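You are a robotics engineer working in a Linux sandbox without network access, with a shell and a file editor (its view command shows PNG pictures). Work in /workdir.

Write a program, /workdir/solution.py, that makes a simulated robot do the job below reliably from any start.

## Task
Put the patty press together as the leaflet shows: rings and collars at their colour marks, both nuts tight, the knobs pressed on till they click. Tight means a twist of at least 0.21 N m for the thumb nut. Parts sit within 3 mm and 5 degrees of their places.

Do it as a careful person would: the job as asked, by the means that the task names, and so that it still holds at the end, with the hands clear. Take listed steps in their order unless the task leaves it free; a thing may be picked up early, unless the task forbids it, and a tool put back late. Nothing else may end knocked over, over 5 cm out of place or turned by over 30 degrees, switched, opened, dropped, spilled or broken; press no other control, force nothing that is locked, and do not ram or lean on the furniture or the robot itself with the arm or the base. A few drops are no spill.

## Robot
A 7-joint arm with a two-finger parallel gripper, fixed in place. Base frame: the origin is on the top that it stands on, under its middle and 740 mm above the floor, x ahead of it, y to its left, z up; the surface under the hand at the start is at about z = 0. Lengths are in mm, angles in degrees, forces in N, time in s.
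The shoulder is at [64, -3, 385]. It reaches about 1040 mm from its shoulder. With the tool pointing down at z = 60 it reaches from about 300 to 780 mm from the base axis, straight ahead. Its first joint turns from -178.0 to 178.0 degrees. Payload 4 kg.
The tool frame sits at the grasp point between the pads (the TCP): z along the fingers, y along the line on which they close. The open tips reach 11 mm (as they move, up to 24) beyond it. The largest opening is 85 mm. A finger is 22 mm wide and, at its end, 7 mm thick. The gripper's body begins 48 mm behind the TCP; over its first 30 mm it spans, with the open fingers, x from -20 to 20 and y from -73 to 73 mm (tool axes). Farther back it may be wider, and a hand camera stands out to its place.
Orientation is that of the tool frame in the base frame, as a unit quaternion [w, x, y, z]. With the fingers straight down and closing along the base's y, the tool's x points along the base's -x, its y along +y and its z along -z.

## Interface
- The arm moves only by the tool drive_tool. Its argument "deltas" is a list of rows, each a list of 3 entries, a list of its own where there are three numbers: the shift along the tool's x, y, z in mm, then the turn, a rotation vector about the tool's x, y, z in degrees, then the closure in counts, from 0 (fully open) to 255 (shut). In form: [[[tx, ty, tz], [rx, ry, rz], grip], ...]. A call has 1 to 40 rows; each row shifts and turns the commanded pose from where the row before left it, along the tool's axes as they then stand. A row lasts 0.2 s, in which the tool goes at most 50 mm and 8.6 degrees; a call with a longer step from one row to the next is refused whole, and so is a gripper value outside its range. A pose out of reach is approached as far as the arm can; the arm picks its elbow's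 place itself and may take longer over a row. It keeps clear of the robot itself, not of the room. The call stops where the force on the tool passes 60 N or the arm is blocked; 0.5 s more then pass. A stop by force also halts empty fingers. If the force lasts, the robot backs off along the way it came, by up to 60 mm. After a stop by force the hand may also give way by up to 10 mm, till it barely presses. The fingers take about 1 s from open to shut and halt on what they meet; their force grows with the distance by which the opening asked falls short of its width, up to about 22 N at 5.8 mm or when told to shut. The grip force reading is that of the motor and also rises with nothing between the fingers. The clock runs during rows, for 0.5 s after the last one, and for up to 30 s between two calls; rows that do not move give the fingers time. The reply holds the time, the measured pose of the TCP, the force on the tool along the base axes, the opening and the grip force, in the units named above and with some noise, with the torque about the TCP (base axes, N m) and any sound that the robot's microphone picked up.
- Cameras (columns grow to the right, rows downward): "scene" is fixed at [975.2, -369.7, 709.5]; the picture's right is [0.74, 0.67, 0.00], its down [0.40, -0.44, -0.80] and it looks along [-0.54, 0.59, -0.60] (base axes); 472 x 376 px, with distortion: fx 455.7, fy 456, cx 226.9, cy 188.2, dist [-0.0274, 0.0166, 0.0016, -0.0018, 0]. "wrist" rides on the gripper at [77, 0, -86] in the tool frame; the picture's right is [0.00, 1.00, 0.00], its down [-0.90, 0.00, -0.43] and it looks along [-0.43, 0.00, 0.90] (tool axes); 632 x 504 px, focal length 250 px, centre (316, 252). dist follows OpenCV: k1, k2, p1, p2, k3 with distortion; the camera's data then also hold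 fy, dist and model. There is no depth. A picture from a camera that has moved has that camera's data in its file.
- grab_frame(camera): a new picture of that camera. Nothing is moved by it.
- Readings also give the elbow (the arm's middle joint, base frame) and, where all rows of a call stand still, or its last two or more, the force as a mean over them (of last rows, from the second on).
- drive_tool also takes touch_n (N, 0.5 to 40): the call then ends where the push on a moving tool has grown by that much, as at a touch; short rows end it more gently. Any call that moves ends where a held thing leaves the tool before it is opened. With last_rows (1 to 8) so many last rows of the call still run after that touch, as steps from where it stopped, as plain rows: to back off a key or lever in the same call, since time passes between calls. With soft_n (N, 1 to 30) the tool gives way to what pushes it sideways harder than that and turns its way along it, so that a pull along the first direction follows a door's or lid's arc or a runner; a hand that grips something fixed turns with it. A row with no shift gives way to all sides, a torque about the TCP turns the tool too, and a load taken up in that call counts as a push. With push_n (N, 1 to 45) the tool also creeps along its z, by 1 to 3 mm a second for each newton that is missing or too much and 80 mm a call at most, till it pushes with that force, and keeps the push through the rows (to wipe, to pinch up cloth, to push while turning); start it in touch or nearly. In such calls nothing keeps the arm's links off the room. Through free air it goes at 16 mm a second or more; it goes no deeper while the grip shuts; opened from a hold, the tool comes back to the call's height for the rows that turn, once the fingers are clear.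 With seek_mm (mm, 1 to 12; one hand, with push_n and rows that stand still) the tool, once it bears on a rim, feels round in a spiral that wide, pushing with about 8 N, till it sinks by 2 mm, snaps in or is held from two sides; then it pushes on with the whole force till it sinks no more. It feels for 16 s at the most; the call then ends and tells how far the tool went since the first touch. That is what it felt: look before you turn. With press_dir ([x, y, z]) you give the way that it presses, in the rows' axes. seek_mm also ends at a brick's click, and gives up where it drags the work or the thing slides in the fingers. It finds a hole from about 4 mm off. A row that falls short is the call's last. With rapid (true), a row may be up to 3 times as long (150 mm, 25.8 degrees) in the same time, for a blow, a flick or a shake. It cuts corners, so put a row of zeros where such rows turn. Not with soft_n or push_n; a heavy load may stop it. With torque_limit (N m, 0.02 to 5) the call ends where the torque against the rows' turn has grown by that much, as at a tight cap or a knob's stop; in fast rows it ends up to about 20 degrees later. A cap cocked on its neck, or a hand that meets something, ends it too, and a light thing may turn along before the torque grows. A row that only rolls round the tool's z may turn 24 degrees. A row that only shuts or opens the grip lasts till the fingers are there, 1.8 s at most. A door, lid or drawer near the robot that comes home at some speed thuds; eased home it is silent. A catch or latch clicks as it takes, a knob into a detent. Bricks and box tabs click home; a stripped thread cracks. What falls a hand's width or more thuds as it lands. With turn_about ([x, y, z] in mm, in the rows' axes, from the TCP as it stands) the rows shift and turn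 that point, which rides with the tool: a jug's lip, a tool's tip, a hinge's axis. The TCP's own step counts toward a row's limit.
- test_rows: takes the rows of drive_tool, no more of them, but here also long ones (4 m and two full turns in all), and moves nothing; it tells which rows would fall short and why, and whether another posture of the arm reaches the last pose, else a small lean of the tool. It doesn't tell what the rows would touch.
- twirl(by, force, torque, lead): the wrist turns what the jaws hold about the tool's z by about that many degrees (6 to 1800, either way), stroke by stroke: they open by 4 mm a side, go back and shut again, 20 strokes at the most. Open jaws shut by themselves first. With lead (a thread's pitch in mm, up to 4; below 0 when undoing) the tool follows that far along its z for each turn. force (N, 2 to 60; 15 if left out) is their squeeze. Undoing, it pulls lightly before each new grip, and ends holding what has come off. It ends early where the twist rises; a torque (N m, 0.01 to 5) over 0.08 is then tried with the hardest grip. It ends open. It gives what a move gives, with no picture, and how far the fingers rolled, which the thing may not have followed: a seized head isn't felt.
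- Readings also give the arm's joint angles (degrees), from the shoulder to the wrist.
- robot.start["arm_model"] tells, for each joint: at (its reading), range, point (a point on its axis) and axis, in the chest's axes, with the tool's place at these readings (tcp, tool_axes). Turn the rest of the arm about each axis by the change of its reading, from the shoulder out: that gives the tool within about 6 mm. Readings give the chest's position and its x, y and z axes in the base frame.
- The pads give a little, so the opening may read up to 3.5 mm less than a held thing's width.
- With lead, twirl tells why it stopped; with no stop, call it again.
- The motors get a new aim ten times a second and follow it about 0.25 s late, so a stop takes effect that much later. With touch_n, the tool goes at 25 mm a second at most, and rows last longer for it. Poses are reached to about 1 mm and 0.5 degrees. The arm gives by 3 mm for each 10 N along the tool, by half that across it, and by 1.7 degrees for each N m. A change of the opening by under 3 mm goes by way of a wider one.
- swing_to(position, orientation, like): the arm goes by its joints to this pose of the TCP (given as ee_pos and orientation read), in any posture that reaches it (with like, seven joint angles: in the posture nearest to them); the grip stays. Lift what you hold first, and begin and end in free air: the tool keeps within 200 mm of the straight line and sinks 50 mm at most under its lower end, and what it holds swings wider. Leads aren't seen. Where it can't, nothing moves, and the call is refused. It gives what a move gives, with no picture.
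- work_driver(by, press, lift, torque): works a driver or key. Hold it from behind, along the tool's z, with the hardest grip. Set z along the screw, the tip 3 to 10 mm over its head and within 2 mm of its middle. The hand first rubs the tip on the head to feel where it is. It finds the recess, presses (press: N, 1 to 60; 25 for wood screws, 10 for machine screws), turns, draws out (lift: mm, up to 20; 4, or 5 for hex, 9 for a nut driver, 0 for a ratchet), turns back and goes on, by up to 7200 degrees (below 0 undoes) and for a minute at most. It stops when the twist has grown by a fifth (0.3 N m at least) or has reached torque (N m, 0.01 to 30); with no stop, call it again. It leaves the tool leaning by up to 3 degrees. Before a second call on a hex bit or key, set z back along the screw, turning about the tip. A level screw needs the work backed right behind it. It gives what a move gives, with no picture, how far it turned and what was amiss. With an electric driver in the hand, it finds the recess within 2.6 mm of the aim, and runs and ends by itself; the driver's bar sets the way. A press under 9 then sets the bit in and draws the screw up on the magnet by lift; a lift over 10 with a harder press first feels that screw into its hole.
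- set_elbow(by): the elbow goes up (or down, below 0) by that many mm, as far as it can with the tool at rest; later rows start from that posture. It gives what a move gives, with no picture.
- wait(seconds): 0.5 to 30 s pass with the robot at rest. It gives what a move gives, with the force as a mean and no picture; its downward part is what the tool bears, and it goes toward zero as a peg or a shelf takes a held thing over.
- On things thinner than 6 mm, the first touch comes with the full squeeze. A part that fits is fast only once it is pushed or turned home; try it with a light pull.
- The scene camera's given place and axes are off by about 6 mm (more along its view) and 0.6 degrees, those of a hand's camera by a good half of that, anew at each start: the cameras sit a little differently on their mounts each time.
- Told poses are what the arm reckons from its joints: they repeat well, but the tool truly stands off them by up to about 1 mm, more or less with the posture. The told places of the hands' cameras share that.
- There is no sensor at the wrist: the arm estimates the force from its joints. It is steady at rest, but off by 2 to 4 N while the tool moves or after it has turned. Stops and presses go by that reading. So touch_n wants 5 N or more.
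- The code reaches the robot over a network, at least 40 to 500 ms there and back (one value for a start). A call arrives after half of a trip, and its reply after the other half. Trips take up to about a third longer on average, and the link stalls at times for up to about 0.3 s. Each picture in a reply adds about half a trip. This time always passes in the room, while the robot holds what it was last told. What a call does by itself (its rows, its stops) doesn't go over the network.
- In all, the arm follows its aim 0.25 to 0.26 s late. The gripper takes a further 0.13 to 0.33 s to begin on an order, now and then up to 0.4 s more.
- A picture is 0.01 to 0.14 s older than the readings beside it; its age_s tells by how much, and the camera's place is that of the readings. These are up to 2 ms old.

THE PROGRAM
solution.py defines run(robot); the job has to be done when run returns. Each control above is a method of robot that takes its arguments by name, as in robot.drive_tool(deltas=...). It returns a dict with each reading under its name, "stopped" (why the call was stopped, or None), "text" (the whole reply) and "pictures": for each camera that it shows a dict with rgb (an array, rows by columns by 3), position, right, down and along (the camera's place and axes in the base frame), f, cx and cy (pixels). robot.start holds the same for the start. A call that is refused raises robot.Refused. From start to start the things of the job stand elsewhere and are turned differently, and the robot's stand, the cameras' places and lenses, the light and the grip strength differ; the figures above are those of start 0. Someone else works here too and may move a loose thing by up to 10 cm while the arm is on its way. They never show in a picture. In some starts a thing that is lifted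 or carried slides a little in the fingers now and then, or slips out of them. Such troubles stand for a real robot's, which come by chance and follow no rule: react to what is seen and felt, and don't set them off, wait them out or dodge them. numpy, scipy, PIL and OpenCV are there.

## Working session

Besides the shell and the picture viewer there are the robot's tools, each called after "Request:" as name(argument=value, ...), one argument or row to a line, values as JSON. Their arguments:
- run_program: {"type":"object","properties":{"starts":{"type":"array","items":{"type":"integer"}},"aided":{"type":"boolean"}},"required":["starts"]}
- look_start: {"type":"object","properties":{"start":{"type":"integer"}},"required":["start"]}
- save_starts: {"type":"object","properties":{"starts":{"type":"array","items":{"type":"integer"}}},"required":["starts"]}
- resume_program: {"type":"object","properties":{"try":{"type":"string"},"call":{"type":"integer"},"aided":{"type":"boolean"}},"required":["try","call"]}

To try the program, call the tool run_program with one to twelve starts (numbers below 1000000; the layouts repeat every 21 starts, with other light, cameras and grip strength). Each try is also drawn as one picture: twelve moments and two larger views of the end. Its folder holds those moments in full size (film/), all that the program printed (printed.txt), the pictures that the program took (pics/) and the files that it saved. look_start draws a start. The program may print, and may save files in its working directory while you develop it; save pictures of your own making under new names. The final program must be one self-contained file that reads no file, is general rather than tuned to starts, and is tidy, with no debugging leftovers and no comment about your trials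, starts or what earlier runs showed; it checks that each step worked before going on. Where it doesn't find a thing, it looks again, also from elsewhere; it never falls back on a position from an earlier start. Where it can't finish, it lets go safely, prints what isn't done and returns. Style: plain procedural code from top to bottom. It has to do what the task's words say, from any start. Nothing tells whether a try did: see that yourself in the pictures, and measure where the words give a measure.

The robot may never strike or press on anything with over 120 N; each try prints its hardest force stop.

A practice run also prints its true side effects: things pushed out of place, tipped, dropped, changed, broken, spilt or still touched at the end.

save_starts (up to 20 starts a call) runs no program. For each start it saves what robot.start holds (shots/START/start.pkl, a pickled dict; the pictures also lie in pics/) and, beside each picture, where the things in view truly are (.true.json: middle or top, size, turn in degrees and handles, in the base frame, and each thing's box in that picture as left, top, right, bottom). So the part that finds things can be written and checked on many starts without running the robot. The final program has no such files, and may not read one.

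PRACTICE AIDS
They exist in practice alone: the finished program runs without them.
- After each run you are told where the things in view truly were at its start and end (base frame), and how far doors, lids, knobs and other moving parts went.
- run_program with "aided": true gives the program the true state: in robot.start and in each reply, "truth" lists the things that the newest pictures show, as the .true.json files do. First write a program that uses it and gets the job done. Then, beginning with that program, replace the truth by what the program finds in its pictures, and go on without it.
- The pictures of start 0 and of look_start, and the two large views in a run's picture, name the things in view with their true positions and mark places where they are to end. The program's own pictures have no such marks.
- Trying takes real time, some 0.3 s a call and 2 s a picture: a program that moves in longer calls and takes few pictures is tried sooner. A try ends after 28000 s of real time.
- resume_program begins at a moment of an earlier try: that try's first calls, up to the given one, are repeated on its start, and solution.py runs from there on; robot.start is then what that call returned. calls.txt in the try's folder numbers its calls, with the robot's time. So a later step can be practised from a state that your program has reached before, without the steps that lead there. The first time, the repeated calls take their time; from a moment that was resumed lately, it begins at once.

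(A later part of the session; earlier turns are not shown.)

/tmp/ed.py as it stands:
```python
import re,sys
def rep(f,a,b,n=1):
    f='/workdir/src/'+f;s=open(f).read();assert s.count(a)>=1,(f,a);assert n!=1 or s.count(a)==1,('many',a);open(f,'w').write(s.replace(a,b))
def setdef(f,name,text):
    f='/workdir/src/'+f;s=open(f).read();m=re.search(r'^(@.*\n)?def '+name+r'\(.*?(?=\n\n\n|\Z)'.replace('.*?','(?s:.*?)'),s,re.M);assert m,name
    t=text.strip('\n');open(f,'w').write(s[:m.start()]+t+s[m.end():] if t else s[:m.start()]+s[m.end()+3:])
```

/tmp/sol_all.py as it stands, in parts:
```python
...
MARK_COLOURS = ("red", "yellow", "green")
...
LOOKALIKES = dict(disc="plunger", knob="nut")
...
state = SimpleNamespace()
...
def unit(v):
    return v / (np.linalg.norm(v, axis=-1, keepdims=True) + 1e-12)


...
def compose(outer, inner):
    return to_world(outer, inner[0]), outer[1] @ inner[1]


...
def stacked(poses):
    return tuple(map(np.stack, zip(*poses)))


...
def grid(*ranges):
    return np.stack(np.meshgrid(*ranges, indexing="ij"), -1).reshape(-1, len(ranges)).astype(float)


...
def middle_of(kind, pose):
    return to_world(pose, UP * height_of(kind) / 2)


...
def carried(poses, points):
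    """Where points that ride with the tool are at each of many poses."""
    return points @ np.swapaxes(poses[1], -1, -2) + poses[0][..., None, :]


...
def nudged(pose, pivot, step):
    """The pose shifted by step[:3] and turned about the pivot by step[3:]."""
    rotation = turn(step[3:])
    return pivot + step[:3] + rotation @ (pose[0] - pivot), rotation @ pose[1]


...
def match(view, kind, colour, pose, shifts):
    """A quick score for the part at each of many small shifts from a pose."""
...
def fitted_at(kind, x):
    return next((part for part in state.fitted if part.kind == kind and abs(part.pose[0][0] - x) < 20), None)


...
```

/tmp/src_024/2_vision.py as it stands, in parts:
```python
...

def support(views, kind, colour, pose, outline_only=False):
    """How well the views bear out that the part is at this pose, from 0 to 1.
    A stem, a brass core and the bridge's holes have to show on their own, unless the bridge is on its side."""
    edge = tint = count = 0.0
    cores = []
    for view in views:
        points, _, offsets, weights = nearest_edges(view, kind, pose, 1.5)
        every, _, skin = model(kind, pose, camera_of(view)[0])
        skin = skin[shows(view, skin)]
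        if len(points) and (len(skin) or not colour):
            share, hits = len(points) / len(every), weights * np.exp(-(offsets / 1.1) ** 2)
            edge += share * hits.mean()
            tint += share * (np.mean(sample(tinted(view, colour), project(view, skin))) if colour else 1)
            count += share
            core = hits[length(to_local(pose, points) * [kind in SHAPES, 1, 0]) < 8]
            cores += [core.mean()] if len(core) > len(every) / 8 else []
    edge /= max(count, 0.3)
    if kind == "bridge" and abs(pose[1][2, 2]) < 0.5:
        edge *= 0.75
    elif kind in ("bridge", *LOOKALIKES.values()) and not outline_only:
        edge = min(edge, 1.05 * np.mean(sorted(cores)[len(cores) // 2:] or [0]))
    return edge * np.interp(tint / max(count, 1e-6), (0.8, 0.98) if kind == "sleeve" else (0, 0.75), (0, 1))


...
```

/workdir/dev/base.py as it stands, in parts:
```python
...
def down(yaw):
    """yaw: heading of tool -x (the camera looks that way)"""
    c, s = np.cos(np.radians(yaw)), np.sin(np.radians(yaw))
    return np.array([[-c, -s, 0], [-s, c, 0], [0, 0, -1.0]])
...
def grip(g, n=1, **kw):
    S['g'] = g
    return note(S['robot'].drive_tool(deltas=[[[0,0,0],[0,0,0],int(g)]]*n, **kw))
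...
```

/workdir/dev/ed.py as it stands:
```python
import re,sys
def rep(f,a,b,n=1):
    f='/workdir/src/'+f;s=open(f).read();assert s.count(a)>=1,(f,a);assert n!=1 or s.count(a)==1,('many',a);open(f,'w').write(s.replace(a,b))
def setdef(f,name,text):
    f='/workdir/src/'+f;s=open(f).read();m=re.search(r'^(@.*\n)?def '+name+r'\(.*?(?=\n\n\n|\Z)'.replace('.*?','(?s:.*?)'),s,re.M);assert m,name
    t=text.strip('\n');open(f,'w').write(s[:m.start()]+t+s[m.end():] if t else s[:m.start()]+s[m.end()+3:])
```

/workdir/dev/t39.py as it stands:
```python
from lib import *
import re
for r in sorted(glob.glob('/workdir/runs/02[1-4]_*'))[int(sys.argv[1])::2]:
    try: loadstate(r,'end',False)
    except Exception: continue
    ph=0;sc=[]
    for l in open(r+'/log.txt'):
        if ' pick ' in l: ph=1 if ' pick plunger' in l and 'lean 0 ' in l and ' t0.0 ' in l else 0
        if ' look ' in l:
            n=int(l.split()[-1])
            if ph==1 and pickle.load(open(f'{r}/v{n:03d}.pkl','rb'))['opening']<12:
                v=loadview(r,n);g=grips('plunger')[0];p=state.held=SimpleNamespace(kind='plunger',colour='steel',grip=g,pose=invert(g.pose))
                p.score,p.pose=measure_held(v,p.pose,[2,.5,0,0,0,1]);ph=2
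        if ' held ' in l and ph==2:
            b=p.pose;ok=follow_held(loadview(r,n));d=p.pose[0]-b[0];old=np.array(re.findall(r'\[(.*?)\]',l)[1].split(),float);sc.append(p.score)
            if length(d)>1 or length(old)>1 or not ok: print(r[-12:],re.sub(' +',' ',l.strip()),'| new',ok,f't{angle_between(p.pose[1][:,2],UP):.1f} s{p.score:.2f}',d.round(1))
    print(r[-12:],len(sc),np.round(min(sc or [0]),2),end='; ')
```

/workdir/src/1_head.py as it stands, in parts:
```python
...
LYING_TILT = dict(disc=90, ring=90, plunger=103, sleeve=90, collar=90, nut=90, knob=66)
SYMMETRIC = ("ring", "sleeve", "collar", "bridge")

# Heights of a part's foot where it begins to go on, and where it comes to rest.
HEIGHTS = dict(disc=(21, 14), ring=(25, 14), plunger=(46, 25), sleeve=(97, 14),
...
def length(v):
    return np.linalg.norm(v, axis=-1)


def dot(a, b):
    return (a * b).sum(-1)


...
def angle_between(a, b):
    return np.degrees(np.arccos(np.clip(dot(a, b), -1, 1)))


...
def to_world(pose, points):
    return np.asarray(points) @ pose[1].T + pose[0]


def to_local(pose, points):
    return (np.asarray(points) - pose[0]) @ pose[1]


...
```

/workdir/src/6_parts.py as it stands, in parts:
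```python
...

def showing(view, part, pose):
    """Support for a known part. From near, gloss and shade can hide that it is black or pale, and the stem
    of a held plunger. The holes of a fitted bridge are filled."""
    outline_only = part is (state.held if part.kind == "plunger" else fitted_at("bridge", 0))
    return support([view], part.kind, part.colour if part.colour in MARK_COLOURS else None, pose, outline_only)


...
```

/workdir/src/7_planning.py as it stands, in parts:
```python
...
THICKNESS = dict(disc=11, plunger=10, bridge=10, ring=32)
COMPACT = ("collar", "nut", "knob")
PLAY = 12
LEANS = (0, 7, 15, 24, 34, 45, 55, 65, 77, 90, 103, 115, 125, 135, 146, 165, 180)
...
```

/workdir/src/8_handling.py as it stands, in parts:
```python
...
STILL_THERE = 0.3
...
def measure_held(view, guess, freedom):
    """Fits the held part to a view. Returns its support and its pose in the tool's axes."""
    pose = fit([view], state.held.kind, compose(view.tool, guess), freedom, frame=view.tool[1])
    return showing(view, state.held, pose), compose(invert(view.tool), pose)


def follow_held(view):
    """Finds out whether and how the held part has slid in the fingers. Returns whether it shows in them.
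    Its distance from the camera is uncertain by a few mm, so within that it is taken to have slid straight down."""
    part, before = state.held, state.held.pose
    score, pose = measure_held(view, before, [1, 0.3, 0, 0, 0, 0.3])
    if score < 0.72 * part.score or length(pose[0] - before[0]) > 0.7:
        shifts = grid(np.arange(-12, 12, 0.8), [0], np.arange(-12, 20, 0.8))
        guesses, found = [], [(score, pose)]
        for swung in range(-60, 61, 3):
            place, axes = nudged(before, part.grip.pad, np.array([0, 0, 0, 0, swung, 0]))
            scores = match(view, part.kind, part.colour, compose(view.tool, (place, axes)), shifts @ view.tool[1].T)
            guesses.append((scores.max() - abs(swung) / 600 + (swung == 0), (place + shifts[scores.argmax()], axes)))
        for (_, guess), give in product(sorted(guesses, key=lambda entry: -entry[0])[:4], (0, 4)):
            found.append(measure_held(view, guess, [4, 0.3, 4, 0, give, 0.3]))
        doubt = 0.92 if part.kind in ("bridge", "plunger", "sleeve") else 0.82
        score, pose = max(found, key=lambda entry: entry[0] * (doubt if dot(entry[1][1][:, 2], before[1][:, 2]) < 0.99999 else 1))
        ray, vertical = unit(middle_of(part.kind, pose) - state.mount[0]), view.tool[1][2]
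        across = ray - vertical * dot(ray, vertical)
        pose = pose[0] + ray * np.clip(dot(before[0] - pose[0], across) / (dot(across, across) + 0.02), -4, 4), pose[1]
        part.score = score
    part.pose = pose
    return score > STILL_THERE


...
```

```bash
cd /workdir/dev; python - <<'E'
from ed import *
rep('8_handling.py','''        doubt = 0.92 if part.kind in ("bridge", "plunger", "sleeve") else 0.82
        score, pose = max(found, key=lambda entry: entry[0] * (doubt if dot(entry[1][1][:, 2], before[1][:, 2]) < 0.99999 else 1))
''','''        score, pose = max(found, key=lambda entry: entry[0] * slide_odds(part, entry[1], view.tool[1][2]))
''')
rep('8_handling.py','''def follow_held(view):''','''def slide_odds(part, pose, vertical):
    """How likely the held part is to have come to this pose. It may slide down or swing, but hardly goes sideways."""
    slide = to_world(pose, to_local(part.pose, part.grip.pad)) - part.grip.pad
    swung = angle_between(pose[1][:, 2], part.pose[1][:, 2]) > 0.25
    return np.exp(-(length(np.cross(slide, vertical)) / 16) ** 2 - swung * (0.08 if part.kind in LONG else 0.2))


def follow_held(view):''')
rep('1_head.py','''SYMMETRIC = ("ring", "sleeve", "collar", "bridge")
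''','''SYMMETRIC = ("ring", "sleeve", "collar", "bridge")
LONG, COMPACT = ("plunger", "sleeve", "bridge"), ("collar", "nut", "knob")
''')
rep('7_planning.py','''COMPACT = ("collar", "nut", "knob")
''','')
E
sed -i "s/if ' held ' in l and ph==2/if re.search(' held (True|False)',l) and ph==2/; /len(sc)/d" t39.py
(python t39.py 0 > /tmp/a0 2>&1 & python t39.py 1 > /tmp/a1 2>&1; wait); cat /tmp/a0 /tmp/a1 | sed 's/_start/:/g; s/held True plunger//'
```

```text
021:111 295/145  [ 0.2 0.2 87.4] t179.3 s0.60 was 0.65 d [0. 0.2 4.7] | new True t180.0 s0.61 [0.  0.2 5. ]
021:129 396/207  [ 1.4 -0.1 87.7] t180.0 s0.52 was 0.61 d [-0.1 -0.2 5.3] | new True t180.0 s0.53 [0.1 0.  2.1]
021:129 399/209  [ 1.6 -0.1 87.7] t180.0 s0.52 was 0.52 d [0.2 0. 0. ] | new True t180.0 s0.57 [0.  0.  3.9]
022:132 298/173  [ 0.2 0.1 87.2] t177.0 s0.53 was 0.55 d [-0. 0.2 4.9] | new True t177.0 s0.56 [-0.   0.1  5. ]
022:132 336/192  [ 0.4 -0. 83.2] t180.0 s0.43 was 0.45 d [ 0.1 -0.1 1.2] | new True t180.0 s0.51 [ 0.1 -0.1  2. ]
022:134 321/182  [-1.6 -0. 84. ] t180.0 s0.44 was 0.57 d [-1.5 0.3 1.5] | new True t180.0 s0.54 [0.1 0.1 1.4]
023:117 315/190  [-0.1 0.3 84.2] t180.0 s0.60 was 0.63 d [ 0.1 -0. 1.4] | new True t180.0 s0.66 [ 0.5 -0.  -0. ]
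023:130 572/280  [-0.5 0. 84.8] t180.0 s0.53 was 0.34 d [0.1 0. 1.6] | new True t180.0 s0.47 [ 0.2 -0.   0. ]
023:130 574/282  [-0.3 -0.1 84.6] t180.0 s0.57 was 0.53 d [ 0.2 -0.1 -0.2] | new True t180.0 s0.63 [0.1 0.  2.3]
024:108 447/270  [-0.1 0.3 79.1] t177.4 s0.35 was 0.57 d [ 0.1 0. -3.1] | new True t180.0 s0.53 [ 0.4  0.  -0. ]
024:108 479/295  [ 0.7 0.5 78.1] t174.0 s0.41 was 0.53 d [ 0. 0.3 -4.2] | new True t180.0 s0.52 [ 0.2  0.  -0. ]
024:108 483/299 held False plunger [-4.2 0.6 84. ] t159.0 s0.26 was 0.41 d [-5.1 0.1 5.9] | new True t180.0 s0.52 [ 0.2 -0.  -0. ]
024:113 392/215  [17.1 0. 80.7] t164.1 s0.61 was 0.56 d [17. -0.4 -1.9] | new True t158.4 s0.55 [18.8 -0.2 -6.7]
024:113 849/430  [ 0.2 0.2 83.4] t180.0 s0.63 was 0.60 d [0.1 0.2 1.2] | new True t180.0 s0.64 [0.1 0.2 1.1]
024:120 406/191  [ 0.4 0.3 82.9] t180.0 s0.53 was 0.53 d [0.4 0. 0. ] | new True t180.0 s0.57 [0.1 0.1 1.3]
021:130 352/166  [ 0.8 0.3 85.2] t180.0 s0.57 was 0.58 d [0. 0. 2.8] | new True t179.9 s0.62 [ 0.  -0.   2.9]
021:144 306/152  [-0.3 0.1 81.4] t178.9 s0.59 was 0.60 d [ 0.1 -0. -1.9] | new True t180.0 s0.59 [ 0.4  0.1 -0. ]
021:144 331/167  [ 0.6 -0.1 82.8] t180.0 s0.58 was 0.58 d [ 0.7 -0.1 -0. ] | new True t180.0 s0.59 [ 0.1 -0.1  1.3]
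024:125 891/383  [-0.3 0.5 83.4] t180.0 s0.61 was 0.57 d [0.1 0.2 1.1] | new True t180.0 s0.61 [ 0.4  0.2 -0. ]
```

```bash
cd /workdir/dev; python - <<'E'
from ed import *
setdef('8_handling.py','slide_odds','''def slide_odds(slides, up):
    """How likely a held part is to slide so in the fingers. It hardly goes any way but down."""
    return np.exp(-(length(slides - up * np.minimum(slides @ up, 0)[..., None]) / 16) ** 2)''')
setdef('8_handling.py','follow_held','''def follow_held(view):
    """Finds out whether and how the held part has slid in the fingers. Returns whether it shows in them.
    Its distance from the camera is uncertain by a few mm, so within that it is taken to have slid straight down."""
    part, before, pad, up = state.held, state.held.pose, state.held.grip.pad, view.tool[1][2]
    score, pose = measure_held(view, before, [1, 0.3, 0, 0, 0, 0.3])
    if score < 0.72 * part.score or length(pose[0] - before[0]) > 0.7:
        slides = grid(np.arange(-12, 12, 0.8), [0], np.arange(-12, 20, 0.8))
        guesses, found = [], [(score, pose)]
        for swung in range(-60, 61, 3):
            place, axes = nudged(before, pad, np.array([0, 0, 0, 0, swung, 0]))
            scores = match(view, part.kind, part.colour, compose(view.tool, (place, axes)), slides @ view.tool[1].T)
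            scores *= slide_odds(slides, up)
            guesses.append((scores.max() - abs(swung) / 600 + (swung == 0), (place + slides[scores.argmax()], axes)))
        for (_, guess), give in product(sorted(guesses, key=lambda entry: -entry[0])[:4], (0, 4)):
            found.append(measure_held(view, guess, [4, 0.3, 4, 0, give, 0.3]))
        poses = stacked([pose for _, pose in found])
        odds = slide_odds(carried(poses, to_local(before, [pad]))[:, 0] - pad, up)
        odds[angle_between(poses[1][:, :, 2], before[1][:, 2]) > 0.25] *= 0.92 if part.kind in LONG else 0.82
        score, pose = found[(odds * [score for score, _ in found]).argmax()]
        ray = unit(middle_of(part.kind, pose) - state.mount[0])
        across = ray - up * dot(ray, up)
        pose = pose[0] + ray * np.clip(dot(before[0] - pose[0], across) / (dot(across, across) + 0.02), -4, 4), pose[1]
        part.score = score
    part.pose = pose
    return score > STILL_THERE''')
E
(python t39.py 0 > /tmp/a0 2>&1 & python t39.py 1 > /tmp/a1 2>&1; wait); cat /tmp/a0 /tmp/a1 | sed 's/_start/:/g; s/held True plunger//; s/\[.*\] t1/t1/'
```

```text
021:111 295/145  t179.3 s0.60 was 0.65 d [0. 0.2 4.7] | new True t180.0 s0.60 [0.  0.2 5.1]
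021:129 396/207  t180.0 s0.52 was 0.61 d [-0.1 -0.2 5.3] | new True t178.3 s0.58 [0.  0.1 3.6]
022:132 298/173  t177.0 s0.53 was 0.55 d [-0. 0.2 4.9] | new True t180.0 s0.53 [ 0.1 -0.1  0.5]
022:132 336/192  t180.0 s0.43 was 0.45 d [ 0.1 -0.1 1.2] | new True t180.0 s0.57 [ 0.2 -0.   1.1]
022:134 321/182  t180.0 s0.44 was 0.57 d [-1.5 0.3 1.5] | new True t180.0 s0.56 [0.1 0.2 1.1]
023:117 315/190  t180.0 s0.60 was 0.63 d [ 0.1 -0. 1.4] | new True t180.0 s0.66 [ 0.5 -0.  -0. ]
023:130 572/280  t180.0 s0.53 was 0.34 d [0.1 0. 1.6] | new True t180.0 s0.47 [ 0.2 -0.   0. ]
023:130 574/282  t180.0 s0.57 was 0.53 d [ 0.2 -0.1 -0.2] | new True t180.0 s0.64 [ 0.1 -0.   1.6]
024:108 447/270  t177.4 s0.35 was 0.57 d [ 0.1 0. -3.1] | new True t180.0 s0.53 [ 0.4  0.  -0. ]
024:108 479/295  t174.0 s0.41 was 0.53 d [ 0. 0.3 -4.2] | new True t180.0 s0.52 [ 0.2  0.  -0. ]
024:108 483/299 held False plunger t159.0 s0.26 was 0.41 d [-5.1 0.1 5.9] | new True t180.0 s0.52 [ 0.2 -0.  -0. ]
024:113 392/215  t164.1 s0.61 was 0.56 d [17. -0.4 -1.9] | new True t162.8 s0.60 [14.9 -0.3  1.6]
024:113 849/430  t180.0 s0.63 was 0.60 d [0.1 0.2 1.2] | new True t179.9 s0.64 [0.1 0.2 1.2]
024:120 406/191  t180.0 s0.53 was 0.53 d [0.4 0. 0. ] | new True t180.0 s0.60 [0.  0.1 1.5]
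021:130 352/166  t180.0 s0.57 was 0.58 d [0. 0. 2.8] | new True t179.8 s0.62 [ 0. -0.  3.]
021:144 306/152  t178.9 s0.59 was 0.60 d [ 0.1 -0. -1.9] | new True t180.0 s0.59 [ 0.4  0.1 -0. ]
024:125 891/383  t180.0 s0.61 was 0.57 d [0.1 0.2 1.1] | new True t180.0 s0.61 [ 0.4  0.2 -0. ]
```

```bash
cd /workdir/dev; ../lg.sh 022_start132 173 180 | grep "held\|foot"; python - <<'E'
from ed import *
setdef('6_parts.py','showing','''def showing(view, part, pose):
    """Support for a known part. From near, gloss and shade can hide that it is black or pale, and the stem
    of a held plunger. The holes of a fitted bridge are filled."""
    strictness = 0 if part is fitted_at("bridge", 0) else 0.4 if part is state.held and part.kind == "plunger" else 1
    return support([view], part.kind, part.colour if part.colour in MARK_COLOURS else None, pose, strictness)''')
rep('2_vision.py','pose, outline_only=False):','pose, strictness=1):')
rep('2_vision.py','''A stem, a brass core and the bridge's holes have to show on their own, unless the bridge is on its side.''','''Strictly, a stem, a brass core and the bridge's holes have to show on their own, unless the bridge is on its side.''')
rep('2_vision.py','''    elif kind in ("bridge", *LOOKALIKES.values()) and not outline_only:
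        edge = min(edge, 1.05 * np.mean(sorted(cores)[len(cores) // 2:] or [0]))''','''    elif kind in ("bridge", *LOOKALIKES.values()):
        edge -= strictness * max(edge - 1.05 * np.mean(sorted(cores)[len(cores) // 2:] or [0]), 0)''')
E
(python t39.py 0 > /tmp/a0 2>&1 & python t39.py 1 > /tmp/a1 2>&1; wait); cat /tmp/a0 /tmp/a1 | sed 's/_start/:/g; s/held True plunger//; s/\[.*\] t1/t1/'
```

```text
298/173 held True plunger [0.2 0.1 87.2] t177.0 s0.53 was 0.55 d [-0 0.2 4.9]
303/175 foot [257.8 281.9 21.1] 0.2
021:111 295/145  t179.3 s0.60 was 0.65 d [0. 0.2 4.7] | new True t179.4 s0.63 [0.  0.2 4.8]
021:129 396/207  t180.0 s0.52 was 0.61 d [-0.1 -0.2 5.3] | new True t178.3 s0.58 [0.  0.1 3.6]
022:132 298/173  t177.0 s0.53 was 0.55 d [-0. 0.2 4.9] | new True t180.0 s0.45 [ 0.1 -0.1  0.5]
022:132 336/192  t180.0 s0.43 was 0.45 d [ 0.1 -0.1 1.2] | new True t180.0 s0.50 [ 0.2 -0.   1.1]
022:134 321/182  t180.0 s0.44 was 0.57 d [-1.5 0.3 1.5] | new True t180.0 s0.50 [0.1 0.2 1.1]
023:117 315/190  t180.0 s0.60 was 0.63 d [ 0.1 -0. 1.4] | new True t180.0 s0.65 [ 0.5 -0.  -0. ]
023:130 572/280  t180.0 s0.53 was 0.34 d [0.1 0. 1.6] | new True t180.0 s0.40 [ 0.2 -0.   0. ]
023:130 574/282  t180.0 s0.57 was 0.53 d [ 0.2 -0.1 -0.2] | new True t180.0 s0.61 [ 0.1 -0.   1.6]
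024:108 447/270  t177.4 s0.35 was 0.57 d [ 0.1 0. -3.1] | new True t180.0 s0.53 [ 0.4  0.  -0. ]
024:108 449/272 held False plunger t177.4 s0.29 was 0.35 d [ 0.1 -0.1 0. ] | new True t180.0 s0.45 [ 0.1  0.  -1.1]
024:108 479/295  t174.0 s0.41 was 0.53 d [ 0. 0.3 -4.2] | new True t180.0 s0.52 [ 0.2  0.  -0. ]
024:108 483/299 held False plunger t159.0 s0.26 was 0.41 d [-5.1 0.1 5.9] | new True t180.0 s0.43 [ 0.3 -0.  -2.3]
024:113 392/215  t164.1 s0.61 was 0.56 d [17. -0.4 -1.9] | new True t162.8 s0.60 [14.9 -0.3  1.6]
024:113 849/430  t180.0 s0.63 was 0.60 d [0.1 0.2 1.2] | new True t179.9 s0.64 [0.1 0.2 1.2]
024:120 406/191  t180.0 s0.53 was 0.53 d [0.4 0. 0. ] | new True t180.0 s0.60 [0.  0.1 1.5]
021:130 352/166  t180.0 s0.57 was 0.58 d [0. 0. 2.8] | new True t179.8 s0.60 [ 0. -0.  3.]
021:144 306/152  t178.9 s0.59 was 0.60 d [ 0.1 -0. -1.9] | new True t180.0 s0.59 [ 0.4  0.1 -0. ]
021:144 331/167  t180.0 s0.58 was 0.58 d [ 0.7 -0.1 -0. ] | new True t180.0 s0.59 [ 0.1 -0.1  1.3]
024:125 891/383  t180.0 s0.61 was 0.57 d [0.1 0.2 1.1] | new True t180.0 s0.61 [ 0.4  0.2 -0. ]
```

```bash
cd /workdir/dev; python - <<'E'
from ed import *
setdef('6_parts.py','showing','''def showing(view, part, pose):
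    """Support for a known part. From near, gloss and shade can hide that it is black or pale, and the stem
    of a held plunger. The holes of a fitted bridge are filled."""
    outline_only = part is (state.held if part.kind == "plunger" else fitted_at("bridge", 0))
    return support([view], part.kind, part.colour if part.colour in MARK_COLOURS else None, pose, outline_only)''')
rep('2_vision.py','pose, strictness=1):','pose, outline_only=False):')
rep('2_vision.py','''Strictly, a stem, a brass''','''A stem, a brass''')
rep('2_vision.py','''    elif kind in ("bridge", *LOOKALIKES.values()):
        edge -= strictness * max(edge - 1.05 * np.mean(sorted(cores)[len(cores) // 2:] or [0]), 0)''','''    elif kind in ("bridge", *LOOKALIKES.values()) and not outline_only:
        edge = min(edge, 1.05 * np.mean(sorted(cores)[len(cores) // 2:] or [0]))''')
E
cd ..; ./mk.sh
```

```text
(no output)
```

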